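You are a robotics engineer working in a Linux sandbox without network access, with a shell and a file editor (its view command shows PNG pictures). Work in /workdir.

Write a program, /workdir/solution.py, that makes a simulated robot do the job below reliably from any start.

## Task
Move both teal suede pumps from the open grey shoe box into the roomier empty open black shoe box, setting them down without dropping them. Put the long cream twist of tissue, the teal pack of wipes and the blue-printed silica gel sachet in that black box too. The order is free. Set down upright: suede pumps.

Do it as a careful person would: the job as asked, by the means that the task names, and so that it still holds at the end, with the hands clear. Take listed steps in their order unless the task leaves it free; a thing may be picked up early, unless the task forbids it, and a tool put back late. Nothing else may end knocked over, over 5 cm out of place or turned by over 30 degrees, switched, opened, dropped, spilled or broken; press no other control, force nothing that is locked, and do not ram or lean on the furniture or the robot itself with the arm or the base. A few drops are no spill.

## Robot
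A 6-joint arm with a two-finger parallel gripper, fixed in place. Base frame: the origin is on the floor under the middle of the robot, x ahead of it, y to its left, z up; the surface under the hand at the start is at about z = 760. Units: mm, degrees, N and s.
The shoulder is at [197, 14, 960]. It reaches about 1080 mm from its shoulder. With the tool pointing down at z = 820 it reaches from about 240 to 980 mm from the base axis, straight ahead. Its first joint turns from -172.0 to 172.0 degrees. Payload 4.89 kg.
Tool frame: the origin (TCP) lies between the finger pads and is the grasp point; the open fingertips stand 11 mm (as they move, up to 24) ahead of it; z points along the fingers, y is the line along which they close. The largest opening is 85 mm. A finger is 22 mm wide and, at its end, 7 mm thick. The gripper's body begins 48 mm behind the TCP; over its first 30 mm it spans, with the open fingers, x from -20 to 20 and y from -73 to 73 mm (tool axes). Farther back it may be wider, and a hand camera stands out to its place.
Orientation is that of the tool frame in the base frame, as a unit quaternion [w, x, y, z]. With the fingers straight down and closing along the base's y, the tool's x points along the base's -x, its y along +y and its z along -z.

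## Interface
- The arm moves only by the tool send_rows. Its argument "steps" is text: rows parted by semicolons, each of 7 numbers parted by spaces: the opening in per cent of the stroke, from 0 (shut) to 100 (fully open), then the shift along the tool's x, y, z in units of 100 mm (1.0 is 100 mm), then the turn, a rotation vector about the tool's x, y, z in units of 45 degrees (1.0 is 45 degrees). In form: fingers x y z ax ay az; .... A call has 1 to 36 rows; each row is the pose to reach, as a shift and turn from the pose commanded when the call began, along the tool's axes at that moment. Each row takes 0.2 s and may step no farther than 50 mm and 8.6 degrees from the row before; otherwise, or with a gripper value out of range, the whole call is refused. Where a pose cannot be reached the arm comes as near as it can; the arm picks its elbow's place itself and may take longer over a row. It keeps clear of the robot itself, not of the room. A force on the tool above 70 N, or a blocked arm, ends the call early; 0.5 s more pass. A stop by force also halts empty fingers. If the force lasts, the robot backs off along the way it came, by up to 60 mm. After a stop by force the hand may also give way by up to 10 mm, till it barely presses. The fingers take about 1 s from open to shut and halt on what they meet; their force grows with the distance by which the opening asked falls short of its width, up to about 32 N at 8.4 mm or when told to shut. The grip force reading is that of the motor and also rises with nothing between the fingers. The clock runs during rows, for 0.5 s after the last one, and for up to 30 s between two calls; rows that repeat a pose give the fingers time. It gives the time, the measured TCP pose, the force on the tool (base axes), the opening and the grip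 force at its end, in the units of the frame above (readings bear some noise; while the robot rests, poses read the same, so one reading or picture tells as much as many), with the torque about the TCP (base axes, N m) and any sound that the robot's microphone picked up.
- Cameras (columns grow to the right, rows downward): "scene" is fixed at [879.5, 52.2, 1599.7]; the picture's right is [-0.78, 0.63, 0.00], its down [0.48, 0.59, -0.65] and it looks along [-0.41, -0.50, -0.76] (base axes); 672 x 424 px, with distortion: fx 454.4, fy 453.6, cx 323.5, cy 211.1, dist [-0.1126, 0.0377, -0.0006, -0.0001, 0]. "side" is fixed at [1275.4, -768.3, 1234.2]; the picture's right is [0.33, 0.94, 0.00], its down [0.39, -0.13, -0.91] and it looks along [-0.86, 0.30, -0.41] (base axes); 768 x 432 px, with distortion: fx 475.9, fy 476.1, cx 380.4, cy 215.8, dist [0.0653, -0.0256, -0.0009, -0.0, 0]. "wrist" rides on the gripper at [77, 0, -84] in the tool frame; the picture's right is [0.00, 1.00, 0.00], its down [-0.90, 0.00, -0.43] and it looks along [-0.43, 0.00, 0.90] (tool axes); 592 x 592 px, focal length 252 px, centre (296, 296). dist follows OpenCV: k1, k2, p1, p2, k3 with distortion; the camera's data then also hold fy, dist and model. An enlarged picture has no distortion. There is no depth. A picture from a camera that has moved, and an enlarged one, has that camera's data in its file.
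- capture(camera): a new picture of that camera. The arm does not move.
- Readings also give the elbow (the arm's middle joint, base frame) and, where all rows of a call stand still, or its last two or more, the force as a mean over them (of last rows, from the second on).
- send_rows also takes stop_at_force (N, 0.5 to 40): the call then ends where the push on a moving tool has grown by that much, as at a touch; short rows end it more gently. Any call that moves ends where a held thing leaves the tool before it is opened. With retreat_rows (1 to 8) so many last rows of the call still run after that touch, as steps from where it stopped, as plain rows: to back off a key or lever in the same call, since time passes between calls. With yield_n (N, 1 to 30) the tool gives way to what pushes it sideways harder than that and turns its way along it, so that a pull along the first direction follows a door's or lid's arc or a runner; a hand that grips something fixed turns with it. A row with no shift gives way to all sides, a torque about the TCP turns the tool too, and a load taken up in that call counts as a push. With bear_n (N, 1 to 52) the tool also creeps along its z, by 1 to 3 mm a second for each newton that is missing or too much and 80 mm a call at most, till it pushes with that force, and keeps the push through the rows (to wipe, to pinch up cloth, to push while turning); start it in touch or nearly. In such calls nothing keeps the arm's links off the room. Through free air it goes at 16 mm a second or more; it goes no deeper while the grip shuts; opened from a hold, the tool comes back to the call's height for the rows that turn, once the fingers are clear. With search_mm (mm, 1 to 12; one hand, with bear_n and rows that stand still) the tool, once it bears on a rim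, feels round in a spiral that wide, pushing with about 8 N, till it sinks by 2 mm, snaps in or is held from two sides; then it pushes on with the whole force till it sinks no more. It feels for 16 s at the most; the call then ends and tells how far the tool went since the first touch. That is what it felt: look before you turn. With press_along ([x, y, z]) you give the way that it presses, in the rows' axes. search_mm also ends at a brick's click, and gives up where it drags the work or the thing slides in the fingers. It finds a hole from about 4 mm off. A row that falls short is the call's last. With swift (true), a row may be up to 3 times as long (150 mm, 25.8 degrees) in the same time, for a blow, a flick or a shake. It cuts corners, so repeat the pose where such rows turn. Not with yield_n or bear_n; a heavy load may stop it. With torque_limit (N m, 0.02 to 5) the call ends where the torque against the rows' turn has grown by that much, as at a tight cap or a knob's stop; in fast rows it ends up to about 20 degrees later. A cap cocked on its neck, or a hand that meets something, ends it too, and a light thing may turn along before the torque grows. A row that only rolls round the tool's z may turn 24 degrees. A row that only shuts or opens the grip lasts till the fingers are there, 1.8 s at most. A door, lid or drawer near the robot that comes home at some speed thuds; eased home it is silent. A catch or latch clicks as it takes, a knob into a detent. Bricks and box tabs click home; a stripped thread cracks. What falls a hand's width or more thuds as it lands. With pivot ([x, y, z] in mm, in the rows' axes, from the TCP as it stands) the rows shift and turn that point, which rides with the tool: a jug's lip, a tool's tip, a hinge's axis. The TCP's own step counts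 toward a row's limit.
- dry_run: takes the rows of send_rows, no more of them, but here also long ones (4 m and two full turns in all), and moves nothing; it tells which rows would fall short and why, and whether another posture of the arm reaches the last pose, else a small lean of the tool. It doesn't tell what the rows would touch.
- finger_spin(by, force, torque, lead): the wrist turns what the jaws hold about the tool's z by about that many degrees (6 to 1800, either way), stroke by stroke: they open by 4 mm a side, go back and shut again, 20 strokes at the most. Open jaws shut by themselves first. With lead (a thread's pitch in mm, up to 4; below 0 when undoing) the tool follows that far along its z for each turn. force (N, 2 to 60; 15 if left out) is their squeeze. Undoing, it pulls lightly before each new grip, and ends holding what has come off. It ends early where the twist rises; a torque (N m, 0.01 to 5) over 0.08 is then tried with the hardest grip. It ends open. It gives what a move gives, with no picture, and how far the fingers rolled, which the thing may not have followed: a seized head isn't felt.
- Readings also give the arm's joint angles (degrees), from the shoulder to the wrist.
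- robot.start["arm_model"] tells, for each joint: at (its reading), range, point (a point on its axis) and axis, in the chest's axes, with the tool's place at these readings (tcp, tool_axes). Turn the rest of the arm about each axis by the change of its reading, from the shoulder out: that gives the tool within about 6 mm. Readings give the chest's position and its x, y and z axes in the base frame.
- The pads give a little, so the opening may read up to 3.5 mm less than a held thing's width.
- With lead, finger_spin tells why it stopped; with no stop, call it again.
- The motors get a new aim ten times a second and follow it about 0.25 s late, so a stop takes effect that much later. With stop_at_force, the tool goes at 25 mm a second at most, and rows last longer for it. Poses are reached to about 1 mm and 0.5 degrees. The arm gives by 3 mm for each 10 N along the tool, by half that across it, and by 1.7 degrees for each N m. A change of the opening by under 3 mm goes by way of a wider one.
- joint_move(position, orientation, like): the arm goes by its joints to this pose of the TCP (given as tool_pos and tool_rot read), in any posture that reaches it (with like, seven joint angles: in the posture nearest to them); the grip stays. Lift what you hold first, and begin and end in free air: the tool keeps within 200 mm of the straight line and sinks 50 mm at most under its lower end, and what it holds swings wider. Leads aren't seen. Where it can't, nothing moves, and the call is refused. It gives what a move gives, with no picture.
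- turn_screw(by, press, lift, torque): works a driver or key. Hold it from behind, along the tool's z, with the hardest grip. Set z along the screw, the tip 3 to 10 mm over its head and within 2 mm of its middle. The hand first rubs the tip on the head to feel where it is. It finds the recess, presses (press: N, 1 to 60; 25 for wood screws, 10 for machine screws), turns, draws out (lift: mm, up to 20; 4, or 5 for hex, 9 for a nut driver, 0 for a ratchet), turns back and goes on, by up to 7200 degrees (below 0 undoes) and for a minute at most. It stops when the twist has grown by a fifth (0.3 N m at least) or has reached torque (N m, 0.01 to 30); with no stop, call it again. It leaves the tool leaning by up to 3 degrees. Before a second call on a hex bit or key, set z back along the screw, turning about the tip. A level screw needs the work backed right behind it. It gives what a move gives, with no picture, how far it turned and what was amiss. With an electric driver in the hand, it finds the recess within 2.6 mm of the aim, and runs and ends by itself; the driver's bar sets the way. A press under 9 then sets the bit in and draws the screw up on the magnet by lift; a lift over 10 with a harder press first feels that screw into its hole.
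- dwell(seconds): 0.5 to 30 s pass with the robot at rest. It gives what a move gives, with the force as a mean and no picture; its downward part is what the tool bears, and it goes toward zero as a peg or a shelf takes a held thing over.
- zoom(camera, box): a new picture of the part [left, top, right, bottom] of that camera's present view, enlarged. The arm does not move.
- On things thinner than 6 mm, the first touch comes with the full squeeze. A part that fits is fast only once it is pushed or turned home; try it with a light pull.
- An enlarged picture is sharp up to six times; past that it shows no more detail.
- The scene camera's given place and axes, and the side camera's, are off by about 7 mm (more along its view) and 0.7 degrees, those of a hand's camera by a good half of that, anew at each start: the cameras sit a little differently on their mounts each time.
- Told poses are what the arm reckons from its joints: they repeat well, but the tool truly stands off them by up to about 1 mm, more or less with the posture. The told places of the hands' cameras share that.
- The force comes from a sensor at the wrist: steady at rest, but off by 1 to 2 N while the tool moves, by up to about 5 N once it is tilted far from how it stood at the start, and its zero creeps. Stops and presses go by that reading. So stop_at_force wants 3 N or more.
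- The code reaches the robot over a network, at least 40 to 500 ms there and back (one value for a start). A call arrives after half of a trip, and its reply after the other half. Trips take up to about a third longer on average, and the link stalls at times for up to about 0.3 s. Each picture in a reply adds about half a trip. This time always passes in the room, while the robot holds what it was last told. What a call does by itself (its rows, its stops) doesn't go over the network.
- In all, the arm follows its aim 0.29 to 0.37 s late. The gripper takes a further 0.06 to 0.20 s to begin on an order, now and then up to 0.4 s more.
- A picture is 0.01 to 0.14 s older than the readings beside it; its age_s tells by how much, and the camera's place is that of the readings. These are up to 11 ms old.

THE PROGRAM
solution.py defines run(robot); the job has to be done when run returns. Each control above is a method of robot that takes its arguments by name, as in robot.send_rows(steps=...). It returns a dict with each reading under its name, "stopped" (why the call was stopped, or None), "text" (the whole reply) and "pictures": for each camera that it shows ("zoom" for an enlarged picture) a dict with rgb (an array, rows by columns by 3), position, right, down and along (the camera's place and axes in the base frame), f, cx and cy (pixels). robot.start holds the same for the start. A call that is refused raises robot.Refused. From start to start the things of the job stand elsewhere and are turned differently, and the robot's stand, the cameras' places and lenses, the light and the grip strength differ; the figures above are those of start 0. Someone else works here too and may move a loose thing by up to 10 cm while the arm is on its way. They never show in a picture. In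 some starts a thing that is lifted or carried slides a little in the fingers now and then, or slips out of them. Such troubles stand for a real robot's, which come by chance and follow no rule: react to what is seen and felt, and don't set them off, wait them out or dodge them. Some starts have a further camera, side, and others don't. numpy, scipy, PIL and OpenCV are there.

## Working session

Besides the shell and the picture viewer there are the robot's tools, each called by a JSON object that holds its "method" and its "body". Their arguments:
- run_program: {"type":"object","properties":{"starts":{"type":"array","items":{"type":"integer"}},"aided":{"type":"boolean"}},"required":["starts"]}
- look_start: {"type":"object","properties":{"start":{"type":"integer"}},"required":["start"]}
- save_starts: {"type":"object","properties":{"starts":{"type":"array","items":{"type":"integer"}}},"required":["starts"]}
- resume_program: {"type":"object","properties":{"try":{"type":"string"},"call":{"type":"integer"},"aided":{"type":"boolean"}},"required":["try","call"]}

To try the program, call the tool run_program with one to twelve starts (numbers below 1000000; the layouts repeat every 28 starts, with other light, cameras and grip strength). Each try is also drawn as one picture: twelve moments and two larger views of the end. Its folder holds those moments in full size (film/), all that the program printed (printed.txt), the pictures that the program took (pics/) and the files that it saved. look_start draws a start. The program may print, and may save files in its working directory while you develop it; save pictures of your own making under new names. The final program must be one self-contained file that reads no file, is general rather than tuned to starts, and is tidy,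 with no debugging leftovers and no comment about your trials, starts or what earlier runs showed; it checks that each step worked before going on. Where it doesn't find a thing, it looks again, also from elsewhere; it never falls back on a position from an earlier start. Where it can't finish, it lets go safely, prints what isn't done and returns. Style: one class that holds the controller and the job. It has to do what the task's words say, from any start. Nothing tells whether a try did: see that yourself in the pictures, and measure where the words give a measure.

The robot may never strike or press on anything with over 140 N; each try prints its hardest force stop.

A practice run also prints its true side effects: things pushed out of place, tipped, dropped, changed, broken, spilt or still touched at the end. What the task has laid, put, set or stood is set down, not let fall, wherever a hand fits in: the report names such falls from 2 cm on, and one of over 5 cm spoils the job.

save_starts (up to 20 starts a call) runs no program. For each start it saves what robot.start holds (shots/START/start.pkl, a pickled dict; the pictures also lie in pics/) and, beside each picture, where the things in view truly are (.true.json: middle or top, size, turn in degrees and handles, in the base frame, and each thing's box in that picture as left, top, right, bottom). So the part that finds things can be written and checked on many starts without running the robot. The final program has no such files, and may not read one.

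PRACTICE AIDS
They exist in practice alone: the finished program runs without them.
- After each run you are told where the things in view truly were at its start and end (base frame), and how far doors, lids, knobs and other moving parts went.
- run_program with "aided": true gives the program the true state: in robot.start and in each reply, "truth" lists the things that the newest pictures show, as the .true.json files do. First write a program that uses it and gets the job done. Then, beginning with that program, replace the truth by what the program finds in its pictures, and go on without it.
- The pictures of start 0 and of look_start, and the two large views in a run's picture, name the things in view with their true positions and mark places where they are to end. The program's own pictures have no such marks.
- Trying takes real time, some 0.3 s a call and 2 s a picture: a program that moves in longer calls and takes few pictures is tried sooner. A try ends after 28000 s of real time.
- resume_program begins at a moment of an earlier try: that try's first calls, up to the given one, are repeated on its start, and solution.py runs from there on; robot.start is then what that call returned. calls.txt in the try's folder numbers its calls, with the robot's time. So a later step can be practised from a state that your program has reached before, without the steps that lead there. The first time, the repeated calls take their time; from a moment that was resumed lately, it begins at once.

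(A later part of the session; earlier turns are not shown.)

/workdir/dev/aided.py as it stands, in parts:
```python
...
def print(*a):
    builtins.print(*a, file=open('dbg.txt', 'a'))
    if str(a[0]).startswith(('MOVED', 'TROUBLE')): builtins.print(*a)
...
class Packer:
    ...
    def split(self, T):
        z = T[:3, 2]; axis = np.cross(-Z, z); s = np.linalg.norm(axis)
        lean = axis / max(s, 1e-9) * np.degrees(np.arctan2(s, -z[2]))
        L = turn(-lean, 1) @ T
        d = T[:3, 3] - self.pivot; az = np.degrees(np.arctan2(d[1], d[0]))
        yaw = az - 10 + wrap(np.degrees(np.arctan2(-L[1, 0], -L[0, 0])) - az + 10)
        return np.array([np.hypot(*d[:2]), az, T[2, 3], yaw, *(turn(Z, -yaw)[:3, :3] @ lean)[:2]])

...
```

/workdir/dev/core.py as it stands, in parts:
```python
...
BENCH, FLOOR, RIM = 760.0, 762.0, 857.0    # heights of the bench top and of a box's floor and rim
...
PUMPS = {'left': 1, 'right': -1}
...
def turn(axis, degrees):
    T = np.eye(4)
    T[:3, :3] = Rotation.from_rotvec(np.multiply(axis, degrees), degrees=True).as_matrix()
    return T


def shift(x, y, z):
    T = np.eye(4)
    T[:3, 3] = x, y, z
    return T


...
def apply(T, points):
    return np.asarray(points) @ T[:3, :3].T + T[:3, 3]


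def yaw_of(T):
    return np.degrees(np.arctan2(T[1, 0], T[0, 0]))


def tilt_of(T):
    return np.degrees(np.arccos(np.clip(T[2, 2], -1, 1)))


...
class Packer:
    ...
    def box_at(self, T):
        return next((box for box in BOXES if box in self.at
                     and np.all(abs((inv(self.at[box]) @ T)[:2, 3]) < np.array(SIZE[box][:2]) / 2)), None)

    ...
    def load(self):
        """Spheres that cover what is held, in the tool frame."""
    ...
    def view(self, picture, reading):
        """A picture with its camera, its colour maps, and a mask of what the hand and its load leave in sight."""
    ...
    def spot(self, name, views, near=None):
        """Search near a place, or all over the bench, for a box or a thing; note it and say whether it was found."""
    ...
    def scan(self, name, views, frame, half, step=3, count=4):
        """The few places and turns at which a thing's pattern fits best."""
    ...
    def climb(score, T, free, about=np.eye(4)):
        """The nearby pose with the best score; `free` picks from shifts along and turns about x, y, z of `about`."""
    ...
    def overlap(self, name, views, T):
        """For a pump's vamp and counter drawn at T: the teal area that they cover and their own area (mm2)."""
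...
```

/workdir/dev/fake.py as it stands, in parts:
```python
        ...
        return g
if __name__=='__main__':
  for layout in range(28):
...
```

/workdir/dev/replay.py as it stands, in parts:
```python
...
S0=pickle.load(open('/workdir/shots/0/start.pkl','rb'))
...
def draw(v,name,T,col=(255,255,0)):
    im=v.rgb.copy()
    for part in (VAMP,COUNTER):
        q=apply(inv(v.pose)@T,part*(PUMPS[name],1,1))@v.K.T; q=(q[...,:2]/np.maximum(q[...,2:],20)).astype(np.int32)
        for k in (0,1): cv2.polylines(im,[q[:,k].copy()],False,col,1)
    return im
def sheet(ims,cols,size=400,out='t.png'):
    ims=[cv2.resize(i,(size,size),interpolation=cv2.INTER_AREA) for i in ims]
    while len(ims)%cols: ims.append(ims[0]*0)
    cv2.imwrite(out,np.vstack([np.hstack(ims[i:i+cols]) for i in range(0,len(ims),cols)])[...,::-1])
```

{"method": "run_program", "body": {"starts": [0,1,2,3,6,7,9,12,14,29], "aided": true}}

```text
start 0: the program ran to its end; ended at 84 s after 34 calls; force stops 0; side effects: none; picture: runs/019_start0/film.png
truly, at the start (base frame, mm): left suede pump middle [572.0, -668.0, 803.0], turned 52.0 degrees; black shoe box top [777.0, -425.0, 762.0], turned -138.0 degrees; right suede pump middle [542.0, -718.0, 803.0], turned -128.0 degrees; tissue twist middle [226.0, -541.0, 777.0], turned -150.0 degrees; leather pump box middle [777.0, -425.0, 809.0], turned -138.0 degrees; sealed wipes pack middle [435.0, -238.0, 773.0], turned 2.0 degrees; silica gel sachet middle [618.0, -257.0, 762.0], turned 89.0 degrees; shoe box lid middle [320.0, -874.0, 1088.0], turned -135.0 degrees; packed size 39 shoe box middle [320.0, -874.0, 1073.0], turned -135.0 degrees; shoe box lid middle [311.0, -880.0, 998.0], turned -135.0 degrees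; shoe box middle [311.0, -880.0, 983.0], turned -135.0 degrees; shoe box lid middle [310.0, -884.0, 909.0], turned -135.0 degrees; shoe box middle [310.0, -884.0, 893.0], turned -135.0 degrees; shoe box lid middle [305.0, -886.0, 819.0], turned -136.0 degrees
truly, at the end (base frame, mm): left suede pump middle [799.0, -435.0, 803.0], turned 28.0 degrees; black shoe box top [780.0, -429.0, 762.0], turned -138.0 degrees; right suede pump middle [542.0, -717.0, 803.0], turned -128.0 degrees; tissue twist middle [226.0, -541.0, 777.0], turned -150.0 degrees; leather pump box middle [780.0, -429.0, 809.0], turned -138.0 degrees; sealed wipes pack middle [435.0, -238.0, 773.0], turned 2.0 degrees; silica gel sachet middle [618.0, -257.0, 762.0], turned 89.0 degrees; bottle cap middle [813.0, -694.0, 877.0], turned -135.0 degrees; small bottle middle [813.0, -694.0, 821.0], turned -135.0 degrees; shoe box lid middle [923.0, -282.0, 909.0], turned -136.0 degrees; pen middle [882.0, -609.0, 764.0], turned -137.0 degrees; tape roll middle [813.0, -694.0, 782.0], turned -135.0 degrees; polishing rag middle [713.0, -681.0, 764.0], its own corners [[636.0, -642.0, 766.0], [675.0, -603.0, 766.0], [781.0, -720.0, 784.0], [747.0, -753.0, 772.0]], 34% lying open; shoe box middle [923.0, -282.0, 893.0], turned -135.0 degrees; hang tag middle [978.0, -550.0, 789.0], turned -178.0 degrees; half insole middle [987.0, -698.0, 861.0], turned -137.0 degrees
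DROP left lower 15 35
T place ('left',) it slipped out of the fingers
[([799.0, -435.0, 803.0], 28.0, 0)]

start 1: the program ran to its end; ended at 129 s after 51 calls; force stops 0; side effects: shoe right tipped; shoe right was dropped, not set down; picture: runs/019_start1/film.png
truly, at the start (base frame, mm): left suede pump middle [537.0, -703.0, 803.0], turned 52.0 degrees; black shoe box top [634.0, -452.0, 762.0], turned -42.0 degrees; right suede pump middle [506.0, -753.0, 803.0], turned -128.0 degrees; tissue twist middle [194.0, -552.0, 777.0], turned -130.0 degrees; leather pump box middle [634.0, -452.0, 809.0], turned -42.0 degrees; sealed wipes pack middle [425.0, -382.0, 773.0], turned -99.0 degrees; silica gel sachet middle [636.0, -177.0, 762.0], turned 64.0 degrees; shoe box middle [520.0, -730.0, 809.0], turned -131.0 degrees
truly, at the end (base frame, mm): left suede pump middle [660.0, -477.0, 803.0], turned -41.0 degrees; black shoe box top [637.0, -452.0, 762.0], turned -42.0 degrees; right suede pump middle [591.0, -494.0, 842.0], turned 77.0 degrees; tissue twist middle [194.0, -552.0, 777.0], turned -130.0 degrees; leather pump box middle [637.0, -452.0, 809.0], turned -42.0 degrees; sealed wipes pack middle [425.0, -382.0, 773.0], turned -99.0 degrees; silica gel sachet middle [636.0, -177.0, 762.0], turned 64.0 degrees; bottle cap middle [778.0, -730.0, 877.0], turned -135.0 degrees; small bottle middle [778.0, -730.0, 821.0], turned -135.0 degrees; polishing rag middle [678.0, -716.0, 764.0], its own corners [[601.0, -677.0, 766.0], [639.0, -638.0, 766.0], [746.0, -755.0, 784.0], [712.0, -788.0, 772.0]], 34% lying open; shoe box middle [520.0, -730.0, 809.0], turned -131.0 degrees; tape roll middle [778.0, -730.0, 782.0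], turned -135.0 degrees; pen middle [847.0, -644.0, 764.0], turned -137.0 degrees; shoe box lid middle [888.0, -317.0, 909.0], turned -136.0 degrees; shoe box middle [888.0, -317.0, 893.0], turned -135.0 degrees; cotton pad middle [757.0, -823.0, 786.0], its own corners [[749.0, -803.0, 783.0], [736.0, -830.0, 794.0], [763.0, -844.0, 787.0], [780.0, -815.0, 778.0]], 100% lying open
DROP right carry 38 47
T place ('right',) it slipped out of the fingers
[([591.0, -494.0, 842.0], 77.0, 55)]

start 2: the program ran to its end; ended at 77 s after 32 calls; force stops 0; side effects: none; picture: runs/019_start2/film.png
truly, at the start (base frame, mm): left suede pump middle [536.0, -704.0, 803.0], turned 52.0 degrees; black shoe box top [614.0, -477.0, 762.0], turned 131.0 degrees; right suede pump middle [506.0, -753.0, 803.0], turned -128.0 degrees; tissue twist middle [342.0, -559.0, 777.0], turned 39.0 degrees; leather pump box middle [614.0, -477.0, 809.0], turned 131.0 degrees; sealed wipes pack middle [552.0, -172.0, 773.0], turned -174.0 degrees; silica gel sachet middle [487.0, -223.0, 762.0], turned 14.0 degrees; shoe box lid middle [285.0, -909.0, 1088.0], turned -135.0 degrees; packed size 39 shoe box middle [285.0, -910.0, 1073.0], turned -135.0 degrees; shoe box lid middle [276.0, -915.0, 998.0], turned -135.0 degrees; shoe box middle [276.0, -915.0, 983.0], turned -135.0 degrees
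truly, at the end (base frame, mm): left suede pump middle [543.0, -712.0, 805.0], turned 50.0 degrees; black shoe box top [614.0, -477.0, 762.0], turned 131.0 degrees; right suede pump middle [506.0, -753.0, 803.0], turned -128.0 degrees; tissue twist middle [342.0, -559.0, 777.0], turned 39.0 degrees; leather pump box middle [614.0, -477.0, 809.0], turned 131.0 degrees; sealed wipes pack middle [552.0, -172.0, 773.0], turned -174.0 degrees; silica gel sachet middle [487.0, -223.0, 762.0], turned 14.0 degrees; bottle cap middle [778.0, -730.0, 877.0], turned -135.0 degrees; shoe box middle [520.0, -730.0, 809.0], turned -131.0 degrees; polishing rag middle [678.0, -716.0, 764.0], its own corners [[601.0, -677.0, 766.0], [639.0, -639.0, 766.0], [746.0, -755.0, 784.0], [712.0, -788.0, 772.0]], 34% lying open; small bottle middle [778.0, -730.0, 821.0], turned -135.0 degrees; tape roll middle [778.0, -730.0, 782.0], turned -135.0 degrees; polish tin lid middle [712.0, -843.0, 781.0], turned -135.0 degrees; cotton pad middle [757.0, -823.0, 786.0], its own corners [[749.0, -803.0, 783.0], [736.0, -830.0, 794.0], [763.0, -844.0, 787.0], [779.0, -816.0, 778.0]], 100% lying open; crepe rubber middle [658.0, -876.0, 769.0], turned -135.0 degrees; cleaning rag middle [770.0, -809.0, 768.0], its own corners [[748.0, -786.0, 762.0], [754.0, -785.0, 762.0], [753.0, -771.0, 768.0], [742.0, -776.0, 761.0]], 22% lying open
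DROP left lift 3 11
T pick ('left',) it slipped out of the fingers
[([543.0, -712.0, 805.0], 50.0, 4)]

start 3: the program ran to its end; ended at 118 s after 49 calls; force stops 0; side effects: shoe right was dropped, not set down; picture: runs/019_start3/film.png
truly, at the start (base frame, mm): left suede pump middle [572.0, -597.0, 803.0], turned 52.0 degrees; black shoe box top [777.0, -354.0, 762.0], turned -137.0 degrees; right suede pump middle [542.0, -647.0, 803.0], turned -128.0 degrees; tissue twist middle [405.0, -286.0, 777.0], turned 15.0 degrees; leather pump box middle [777.0, -354.0, 809.0], turned -137.0 degrees; sealed wipes pack middle [503.0, -101.0, 773.0], turned 45.0 degrees; silica gel sachet middle [602.0, -233.0, 762.0], turned -85.0 degrees; packed size 39 shoe box middle [320.0, -804.0, 1073.0], turned -135.0 degrees; shoe box lid middle [320.0, -803.0, 1088.0], turned -135.0 degrees; shoe box lid middle [311.0, -809.0, 998.0], turned -135.0 degrees; shoe box middle [311.0, -809.0, 983.0], turned -135.0 degrees; shoe box lid middle [310.0, -813.0, 909.0], turned -135.0 degrees; shoe box middle [310.0, -813.0, 893.0], turned -135.0 degrees; shoe box lid middle [305.0, -815.0, 819.0], turned -136.0 degrees; shoe box middle [305.0, -815.0, 804.0], turned -136.0 degrees
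truly, at the end (base frame, mm): left suede pump middle [805.0, -329.0, 803.0], turned 41.0 degrees; black shoe box top [779.0, -352.0, 762.0], turned -138.0 degrees; right suede pump middle [599.0, -547.0, 803.0], turned -121.0 degrees; tissue twist middle [405.0, -286.0, 777.0], turned 15.0 degrees; leather pump box middle [779.0, -352.0, 809.0], turned -138.0 degrees; sealed wipes pack middle [503.0, -101.0, 773.0], turned 45.0 degrees; silica gel sachet middle [602.0, -233.0, 762.0], turned -85.0 degrees; shoe box lid middle [923.0, -211.0, 909.0], turned -136.0 degrees; shoe box middle [923.0, -211.0, 893.0], turned -135.0 degrees; bottle cap middle [813.0, -624.0, 877.0], turned -135.0 degrees; shoe box lid middle [923.0, -208.0, 819.0], turned -136.0 degrees; shoe box middle [923.0, -208.0, 804.0], turned -136.0 degrees; small bottle middle [813.0, -624.0, 821.0], turned -135.0 degrees; pen middle [882.0, -538.0, 764.0], turned -137.0 degrees; tape roll middle [813.0, -624.0, 782.0], turned -135.0 degrees; polishing rag middle [706.0, -624.0, 763.0], its own corners [[623.0, -597.0, 763.0], [657.0, -554.0, 762.0], [782.0, -649.0, 779.0], [752.0, -689.0, 772.0]], 34% lying open
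DROP right carry 11 15
T place ('right',) it slipped out of the fingers
[([599.0, -547.0, 803.0], -121.0, 1)]

start 6: the program ran to its end; ended at 76 s after 34 calls; force stops 0; side effects: shoe left was dropped, not set down; picture: runs/019_start6/film.png
truly, at the start (base frame, mm): left suede pump middle [536.0, -633.0, 803.0], turned 52.0 degrees; black shoe box top [742.0, -389.0, 762.0], turned -137.0 degrees; right suede pump middle [506.0, -682.0, 803.0], turned -128.0 degrees; tissue twist middle [270.0, -562.0, 777.0], turned -45.0 degrees; leather pump box middle [742.0, -389.0, 809.0], turned -137.0 degrees; sealed wipes pack middle [485.0, -343.0, 773.0], turned -55.0 degrees; silica gel sachet middle [719.0, -73.0, 762.0], turned -153.0 degrees; shoe box lid middle [888.0, -247.0, 909.0], turned -136.0 degrees; shoe box middle [888.0, -247.0, 893.0], turned -135.0 degrees
truly, at the end (base frame, mm): left suede pump middle [797.0, -438.0, 839.0], turned 34.0 degrees; black shoe box top [743.0, -390.0, 762.0], turned -137.0 degrees; right suede pump middle [506.0, -682.0, 803.0], turned -128.0 degrees; tissue twist middle [270.0, -562.0, 777.0], turned -45.0 degrees; leather pump box middle [743.0, -390.0, 809.0], turned -137.0 degrees; sealed wipes pack middle [485.0, -343.0, 773.0], turned -55.0 degrees; silica gel sachet middle [719.0, -73.0, 762.0], turned -153.0 degrees; bottle cap middle [778.0, -659.0, 877.0], turned -135.0 degrees; small bottle middle [778.0, -659.0, 821.0], turned -135.0 degrees; pen middle [847.0, -573.0, 764.0], turned -137.0 degrees; tape roll middle [778.0, -659.0, 782.0], turned -135.0 degrees; shoe box lid middle [888.0, -247.0, 909.0], turned -136.0 degrees; polishing rag middle [678.0, -645.0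, 764.0], its own corners [[601.0, -606.0, 766.0], [639.0, -568.0, 766.0], [746.0, -684.0, 784.0], [712.0, -717.0, 772.0]], 34% lying open; half insole middle [951.0, -662.0, 861.0], turned -137.0 degrees; hang tag middle [943.0, -515.0, 789.0], turned -178.0 degrees; shoe box middle [888.0, -247.0, 893.0], turned -135.0 degrees
DROP left lower 4 37
T place ('left',) it slipped out of the fingers
[([797.0, -438.0, 839.0], 34.0, 21)]

start 7: the program ran to its end; ended at 114 s after 50 calls; force stops 0; side effects: shoe right tipped; shoe right was dropped, not set down; picture: runs/019_start7/film.png
truly, at the start (base frame, mm): left suede pump middle [572.0, -668.0, 803.0], turned 52.0 degrees; black shoe box top [777.0, -425.0, 762.0], turned -137.0 degrees; right suede pump middle [542.0, -718.0, 803.0], turned -128.0 degrees; tissue twist middle [287.0, -580.0, 777.0], turned 31.0 degrees; leather pump box middle [777.0, -425.0, 809.0], turned -137.0 degrees; sealed wipes pack middle [563.0, -231.0, 773.0], turned 119.0 degrees; silica gel sachet middle [525.0, -445.0, 762.0], turned 61.0 degrees; shoe box lid middle [923.0, -282.0, 909.0], turned -136.0 degrees; shoe box middle [923.0, -282.0, 893.0], turned -135.0 degrees
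truly, at the end (base frame, mm): left suede pump middle [808.0, -398.0, 803.0], turned 40.0 degrees; black shoe box top [777.0, -424.0, 762.0], turned -137.0 degrees; right suede pump middle [614.0, -610.0, 798.0], turned -154.0 degrees; tissue twist middle [287.0, -580.0, 777.0], turned 31.0 degrees; leather pump box middle [777.0, -424.0, 809.0], turned -137.0 degrees; sealed wipes pack middle [563.0, -231.0, 773.0], turned 119.0 degrees; silica gel sachet middle [525.0, -445.0, 762.0], turned 61.0 degrees; bottle cap middle [813.0, -694.0, 877.0], turned -135.0 degrees; shoe box middle [551.0, -707.0, 809.0], turned -130.0 degrees; polishing rag middle [714.0, -680.0, 764.0], its own corners [[638.0, -640.0, 765.0], [677.0, -602.0, 765.0], [781.0, -720.0, 784.0], [747.0, -753.0, 772.0]], 33% lying open; small bottle middle [813.0, -694.0, 821.0], turned -135.0 degrees; tape roll middle [813.0, -694.0, 782.0], turned -135.0 degrees; polish tin lid middle [747.0, -808.0, 781.0], turned -135.0 degrees; cotton pad middle [792.0, -788.0, 786.0], its own corners [[785.0, -768.0, 783.0], [771.0, -795.0, 794.0], [798.0, -809.0, 787.0], [815.0, -780.0, 778.0]], 100% lying open; crepe rubber middle [694.0, -840.0, 769.0], turned -135.0 degrees; cleaning rag middle [806.0, -774.0, 768.0], its own corners [[784.0, -751.0, 762.0], [789.0, -749.0, 762.0], [788.0, -735.0, 768.0], [777.0, -740.0, 761.0]], 22% lying open
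DROP right carry 4 15
T place ('right',) it slipped out of the fingers
[([614.0, -610.0, 798.0], -154.0, 70)]

start 9: the program ran to its end; ended at 142 s after 52 calls; force stops 0; side effects: shoe right was dropped, not set down; picture: runs/019_start9/film.png
truly, at the start (base frame, mm): left suede pump middle [501.0, -668.0, 803.0], turned 52.0 degrees; black shoe box top [661.0, -451.0, 762.0], turned -116.0 degrees; right suede pump middle [471.0, -718.0, 803.0], turned -128.0 degrees; tissue twist middle [255.0, -581.0, 777.0], turned -132.0 degrees; leather pump box middle [661.0, -451.0, 809.0], turned -116.0 degrees; sealed wipes pack middle [320.0, -261.0, 773.0], turned 28.0 degrees; silica gel sachet middle [493.0, -158.0, 762.0], turned 132.0 degrees; shoe box lid middle [250.0, -874.0, 1088.0], turned -135.0 degrees; packed size 39 shoe box middle [249.0, -874.0, 1073.0], turned -135.0 degrees; shoe box lid middle [241.0, -880.0, 998.0], turned -135.0 degrees
truly, at the end (base frame, mm): left suede pump middle [677.0, -415.0, 803.0], turned 62.0 degrees; black shoe box top [658.0, -449.0, 762.0], turned -116.0 degrees; right suede pump middle [632.0, -473.0, 803.0], turned -118.0 degrees; tissue twist middle [255.0, -581.0, 777.0], turned -132.0 degrees; leather pump box middle [658.0, -449.0, 809.0], turned -116.0 degrees; sealed wipes pack middle [320.0, -261.0, 773.0], turned 28.0 degrees; silica gel sachet middle [493.0, -158.0, 762.0], turned 132.0 degrees; bottle cap middle [743.0, -694.0, 877.0], turned -135.0 degrees; small bottle middle [743.0, -694.0, 821.0], turned -135.0 degrees; tape roll middle [743.0, -694.0, 782.0], turned -135.0 degrees; pen middle [812.0, -609.0, 764.0], turned -137.0 degrees; polishing rag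 middle [643.0, -681.0, 764.0], its own corners [[566.0, -642.0, 766.0], [604.0, -603.0, 766.0], [710.0, -720.0, 784.0], [677.0, -752.0, 772.0]], 34% lying open; half insole middle [916.0, -698.0, 861.0], turned -137.0 degrees; hard-pressed paper ball middle [852.0, -762.0, 842.0], turned -135.0 degrees; hang tag middle [907.0, -550.0, 789.0], turned -178.0 degrees; shoe box lid middle [853.0, -282.0, 909.0], turned -136.0 degrees
DROP right lower 21 36
T place ('right',) it slipped out of the fingers
[([632.0, -473.0, 803.0], -118.0, 0)]

start 12: the program ran to its end; ended at 79 s after 34 calls; force stops 0; side effects: none; picture: runs/019_start12/film.png
truly, at the start (base frame, mm): left suede pump middle [607.0, -703.0, 803.0], turned 52.0 degrees; black shoe box top [813.0, -460.0, 762.0], turned -137.0 degrees; right suede pump middle [577.0, -753.0, 803.0], turned -128.0 degrees; tissue twist middle [528.0, -408.0, 777.0], turned 138.0 degrees; leather pump box middle [813.0, -460.0, 809.0], turned -137.0 degrees; sealed wipes pack middle [533.0, -240.0, 773.0], turned -19.0 degrees; silica gel sachet middle [715.0, -91.0, 762.0], turned -32.0 degrees
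truly, at the end (base frame, mm): left suede pump middle [829.0, -486.0, 803.0], turned 18.0 degrees; black shoe box top [814.0, -466.0, 762.0], turned -138.0 degrees; right suede pump middle [578.0, -752.0, 803.0], turned -129.0 degrees; tissue twist middle [528.0, -408.0, 777.0], turned 138.0 degrees; leather pump box middle [814.0, -466.0, 809.0], turned -138.0 degrees; sealed wipes pack middle [533.0, -240.0, 773.0], turned -19.0 degrees; silica gel sachet middle [715.0, -91.0, 762.0], turned -32.0 degrees; bottle cap middle [849.0, -730.0, 877.0], turned -135.0 degrees; small bottle middle [849.0, -730.0, 821.0], turned -135.0 degrees; shoe box lid middle [959.0, -317.0, 909.0], turned -136.0 degrees; pen middle [918.0, -644.0, 764.0], turned -137.0 degrees; polishing rag middle [749.0, -716.0, 764.0], its own corners [[672.0, -677.0, 766.0], [710.0, -638.0, 766.0], [816.0, -755.0, 784.0], [783.0, -788.0, 772.0]], 34% lying open; tape roll middle [849.0, -730.0, 782.0], turned -135.0 degrees; shoe box middle [958.0, -317.0, 893.0], turned -135.0 degrees; hang tag middle [1013.0, -585.0, 789.0], turned -178.0 degrees; shoe box lid middle [958.0, -314.0, 819.0], turned -136.0 degrees
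DROP left lower 10 33
T place ('left',) it slipped out of the fingers
[([829.0, -486.0, 803.0], 18.0, 0)]

start 14: the program ran to its end; ended at 72 s after 31 calls; force stops 0; side effects: none; picture: runs/019_start14/film.png
truly, at the start (base frame, mm): left suede pump middle [572.0, -668.0, 803.0], turned 52.0 degrees; black shoe box top [704.0, -480.0, 762.0], turned -133.0 degrees; right suede pump middle [542.0, -718.0, 803.0], turned -128.0 degrees; tissue twist middle [366.0, -292.0, 777.0], turned 29.0 degrees; leather pump box middle [704.0, -480.0, 809.0], turned -133.0 degrees; sealed wipes pack middle [321.0, -471.0, 773.0], turned -81.0 degrees; silica gel sachet middle [664.0, -104.0, 762.0], turned 145.0 degrees
truly, at the end (base frame, mm): left suede pump middle [584.0, -689.0, 813.0], turned 36.0 degrees; black shoe box top [704.0, -480.0, 762.0], turned -133.0 degrees; right suede pump middle [545.0, -720.0, 803.0], turned -129.0 degrees; tissue twist middle [366.0, -292.0, 777.0], turned 29.0 degrees; leather pump box middle [704.0, -480.0, 809.0], turned -133.0 degrees; sealed wipes pack middle [321.0, -471.0, 773.0], turned -81.0 degrees; silica gel sachet middle [664.0, -104.0, 762.0], turned 145.0 degrees; bottle cap middle [813.0, -694.0, 877.0], turned -135.0 degrees; shoe box middle [557.0, -696.0, 809.0], turned -131.0 degrees; polishing rag middle [713.0, -681.0, 764.0], its own corners [[636.0, -642.0, 766.0], [675.0, -603.0, 766.0], [781.0, -720.0, 784.0], [747.0, -752.0, 772.0]], 34% lying open; small bottle middle [813.0, -694.0, 821.0], turned -135.0 degrees; tape roll middle [813.0, -694.0, 782.0], turned -135.0 degrees; polish tin lid middle [747.0, -808.0, 781.0], turned -135.0 degrees; cotton pad middle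 [792.0, -788.0, 786.0], its own corners [[785.0, -768.0, 783.0], [771.0, -795.0, 794.0], [798.0, -809.0, 787.0], [815.0, -780.0, 778.0]], 100% lying open; polish tin middle [747.0, -808.0, 772.0], turned -135.0 degrees; crepe rubber middle [694.0, -840.0, 769.0], turned -135.0 degrees
DROP left lift 11 13
T pick ('left',) it slipped out of the fingers
[([584.0, -689.0, 813.0], 36.0, 10)]

start 29: the program ran to its end; ended at 136 s after 52 calls; force stops 0; side effects: shoe right was dropped, not set down; picture: runs/019_start29/film.png
truly, at the start (base frame, mm): left suede pump middle [537.0, -703.0, 803.0], turned 52.0 degrees; black shoe box top [634.0, -452.0, 762.0], turned -42.0 degrees; right suede pump middle [506.0, -753.0, 803.0], turned -128.0 degrees; tissue twist middle [194.0, -552.0, 777.0], turned -130.0 degrees; leather pump box middle [634.0, -452.0, 809.0], turned -42.0 degrees; sealed wipes pack middle [425.0, -382.0, 773.0], turned -99.0 degrees; silica gel sachet middle [636.0, -177.0, 762.0], turned 64.0 degrees
truly, at the end (base frame, mm): left suede pump middle [662.0, -477.0, 803.0], turned -43.0 degrees; black shoe box top [635.0, -450.0, 762.0], turned -42.0 degrees; right suede pump middle [621.0, -420.0, 803.0], turned 128.0 degrees; tissue twist middle [194.0, -552.0, 777.0], turned -130.0 degrees; leather pump box middle [635.0, -450.0, 809.0], turned -42.0 degrees; sealed wipes pack middle [425.0, -382.0, 773.0], turned -99.0 degrees; silica gel sachet middle [636.0, -177.0, 762.0], turned 64.0 degrees; bottle cap middle [778.0, -730.0, 877.0], turned -135.0 degrees; small bottle middle [778.0, -730.0, 821.0], turned -135.0 degrees; polishing rag middle [678.0, -716.0, 764.0], its own corners [[601.0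, -677.0, 766.0], [639.0, -638.0, 766.0], [746.0, -755.0, 784.0], [712.0, -788.0, 772.0]], 34% lying open; shoe box middle [520.0, -730.0, 809.0], turned -131.0 degrees; tape roll middle [778.0, -730.0, 782.0], turned -135.0 degrees; pen middle [847.0, -644.0, 764.0], turned -137.0 degrees; shoe box lid middle [888.0, -317.0, 909.0], turned -136.0 degrees; shoe box middle [888.0, -317.0, 893.0], turned -135.0 degrees; cotton pad middle [757.0, -823.0, 786.0], its own corners [[749.0, -803.0, 783.0], [736.0, -830.0, 794.0], [763.0, -844.0, 787.0], [780.0, -815.0, 778.0]], 100% lying open
DROP right lower 4 37
T place ('right',) it slipped out of the fingers
[([621.0, -420.0, 803.0], 128.0, 0)]
```

```bash
cd /workdir/dev; diff core.py core_v3.py && echo same; cat > drop1.py <<'EOF'
from replay import *
import sys,time
def cases(pat='019'):
    for f in sorted(glob.glob('/workdir/runs/%s_*/drop.pkl'%pat)):
        rec=pickle.load(open(f,'rb')); P=Packer(SimpleNamespace(start=S0)); P.mount,P.at,P.packed,P.bay=rec['mount'],rec['at'],rec['packed'],rec['bay']
        views=[P.view(p,r) for p,r,_ in rec['shots']]; n=rec['name']; P.reading=rec['shots'][0][1]
        t=[x for s in rec['shots'] for x in s[2] if x['name'].startswith(n)][0]
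        yield f.split('/')[3],P,n,views,t
if __name__=='__main__':
    ims=[]
    for d,P,n,views,t in cases():
        out=[]
        for k in (1,2,3):
            at=dict(P.at); box=P.box_at(P.at[n]); ok=(not box) or P.spot(box,views[:k],near=P.at[box])
            r=P.spot(n,views[:k],near=P.at[n]); out.append((ok,r,P.at[n][:2,3],round(yaw_of(P.at[n]))) if r else (ok,r)); P.at=at
        print(d,n,t['centre'],t['yaw'],t['tilt'],box,*out)
        im=views[0].rgb.copy(); cv2.putText(im,d[9:],(10,40),0,1.2,(255,255,0),2); ims.append(im[:450,70:520])
    sheet(ims,5,300)
EOF
python drop1.py
```

```text
same
019_start0 left [799.0, -435.0, 803.0] 28.0 0 black (True, True, array([ 794.18, -437.87]), 28) (True, True, array([ 794.24, -437.93]), 28) (True, True, array([ 794.15, -437.93]), 28)
019_start1 right [591.0, -494.0, 842.0] 77.0 55 black (True, True, array([ 565.71, -479.15]), 96) (True, True, array([ 577.11, -486.3 ]), 100) (True, True, array([ 580.74, -481.75]), 96)
019_start12 left [829.0, -486.0, 803.0] 18.0 0 black (True, True, array([ 823.64, -488.26]), 18) (True, True, array([ 823.64, -488.23]), 18) (True, True, array([ 823.57, -488.12]), 18)
019_start14 left [584.0, -689.0, 813.0] 36.0 10 grey (True, True, array([ 580.84, -695.49]), 40) (True, True, array([ 581.85, -696.2 ]), 40) (True, True, array([ 581.2 , -696.04]), 40)
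019_start2 left [543.0, -712.0, 805.0] 50.0 4 grey (True, True, array([ 537.85, -716.45]), 51) (True, True, array([ 538.11, -716.4 ]), 51) (True, True, array([ 537.93, -716.31]), 51)
019_start29 right [621.0, -420.0, 803.0] 128.0 0 black (True, True, array([ 617.73, -416.34]), 128) (True, True, array([ 617.84, -416.45]), 128) (True, True, array([ 617.86, -416.25]), 128)
019_start3 right [599.0, -547.0, 803.0] -121.0 1 None (True, False) (True, False) (True, False)
019_start6 left [797.0, -438.0, 839.0] 34.0 21 black (True, False) (True, False) (False, False)
019_start7 right [614.0, -610.0, 798.0] -154.0 70 grey (False, False) (False, False) (False, False)
019_start9 right [632.0, -473.0, 803.0] -118.0 0 black (True, True, array([ 629.95, -477.77]), -117) (True, True, array([ 629.96, -477.9 ]), -117) (True, True, array([ 630.29, -477.95]), -117)
```

View /workdir/dev/t.png

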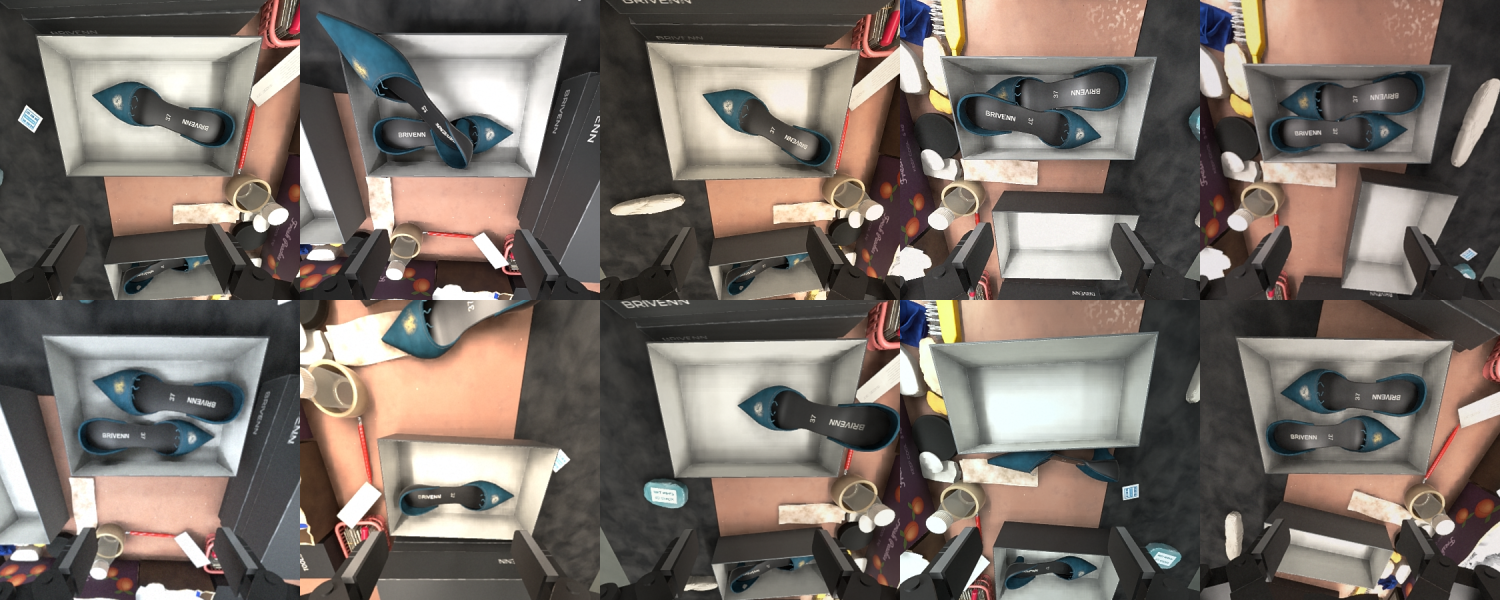

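```bash
cd /workdir/dev; cat > drop2.py <<'EOF'
from drop1 import *
ims=[]
for d,P,n,views,t in cases():
    t0=time.time(); near=P.at[n]; res=[]
    frame,half=shift(*near[:2,3],FLOOR),275
    G=[g for h in (0,45) for g in P.scan(n,views,frame@shift(0,0,h),half,count=3)]
    gain=lambda U,side=n: P.overlap(side,views,U)@(1,-0.45)@(1,1.5)
    for i,g in enumerate(G):
        for roll in (0,-50,50):
            T=P.climb(gain,g@shift(0,0,35)@turn(Y,roll)@shift(0,0,-35),range(6),shift(0,0,35)); te,ar=P.overlap(n,views,T).T
            res.append((gain(T),(te/np.maximum(ar,200)).round(2),T,i,roll))
    res.sort(key=lambda e:-e[0])
    print(d,n,t['centre'],t['yaw'],t['tilt'],'%.0fs'%(time.time()-t0))
    for g,sh,T,i,roll in res[:3]: print('    %.0f'%g,sh,apply(T,(5.5*PUMPS[n],0,41)).round(),round(yaw_of(T)),round(tilt_of(T)),i,roll)
    ims.append(draw(views[0],n,res[0][2])[:450,70:520])
sheet(ims,5,300)
EOF
python drop2.py
```

```text
019_start0 left [799.0, -435.0, 803.0] 28.0 0 5s
    2293 [0.81 0.9 ] [ 799. -435.  804.] 28 1 0 0
    2289 [0.81 0.9 ] [ 799. -436.  804.] 28 1 0 50
    2289 [0.81 0.9 ] [ 799. -436.  803.] 28 1 0 -50
019_start1 right [591.0, -494.0, 842.0] 77.0 55 7s
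    3122 [0.89 0.7 ] [ 585. -496.  842.] 69 61 0 -50
    3120 [0.89 0.7 ] [ 586. -496.  842.] 69 60 3 -50
    3108 [0.89 0.68] [ 589. -496.  840.] 69 59 3 0
019_start12 left [829.0, -486.0, 803.0] 18.0 0 6s
    2334 [0.81 0.87] [ 829. -486.  804.] 18 0 0 -50
    2333 [0.81 0.87] [ 829. -486.  803.] 17 1 0 0
    2322 [0.8  0.86] [ 829. -487.  803.] 18 1 0 50
019_start14 left [584.0, -689.0, 813.0] 36.0 10 6s
    2825 [0.  0.9] [  666. -1172.   613.] 127 65 1 -50
    2218 [0.81 0.9 ] [ 584. -687.  813.] 36 10 3 0
    2218 [0.81 0.9 ] [ 584. -687.  814.] 36 10 3 50
019_start2 left [543.0, -712.0, 805.0] 50.0 4 6s
    2449 [0.   0.85] [  646. -1152.   686.] 140 75 5 -50
    2286 [0.79 0.91] [ 543. -712.  804.] 50 4 0 0
    2284 [0.79 0.91] [ 543. -712.  805.] 50 5 0 50
019_start29 right [621.0, -420.0, 803.0] 128.0 0 4s
    2308 [0.79 0.9 ] [ 622. -420.  802.] 128 1 0 -50
    2308 [0.79 0.9 ] [ 622. -420.  801.] 128 2 0 0
    2306 [0.79 0.91] [ 621. -420.  801.] 128 2 0 50
019_start3 right [599.0, -547.0, 803.0] -121.0 1 5s
    1716 [0.   0.81] [ 617. -570.  798.] 106 83 5 50
    1512 [0.73 0.73] [ 804. -331.  798.] 40 3 0 0
    1502 [0.75 0.72] [ 805. -330.  788.] 44 10 0 -50
019_start6 left [797.0, -438.0, 839.0] 34.0 21 4s
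    1710 [0.83 0.82] [ 796. -439.  836.] 33 20 3 0
    1710 [0.83 0.8 ] [ 796. -440.  836.] 34 19 3 -50
    1678 [0.82 0.79] [ 795. -440.  837.] 36 20 3 50
019_start7 right [614.0, -610.0, 798.0] -154.0 70 6s
    3134 [0.   0.94] [  624. -1110.   684.] 112 58 2 0
    2842 [0.   0.93] [  602. -1040.   759.] 100 63 1 0
    2690 [0.   0.92] [ 569. -949.  730.] -151 109 1 50
019_start9 right [632.0, -473.0, 803.0] -118.0 0 5s
    2018 [0.79 0.88] [ 632. -473.  800.] -117 1 0 -50
    2018 [0.8  0.88] [ 632. -473.  800.] -118 1 0 0
    2012 [0.8  0.89] [ 632. -473.  800.] -117 2 0 50
```

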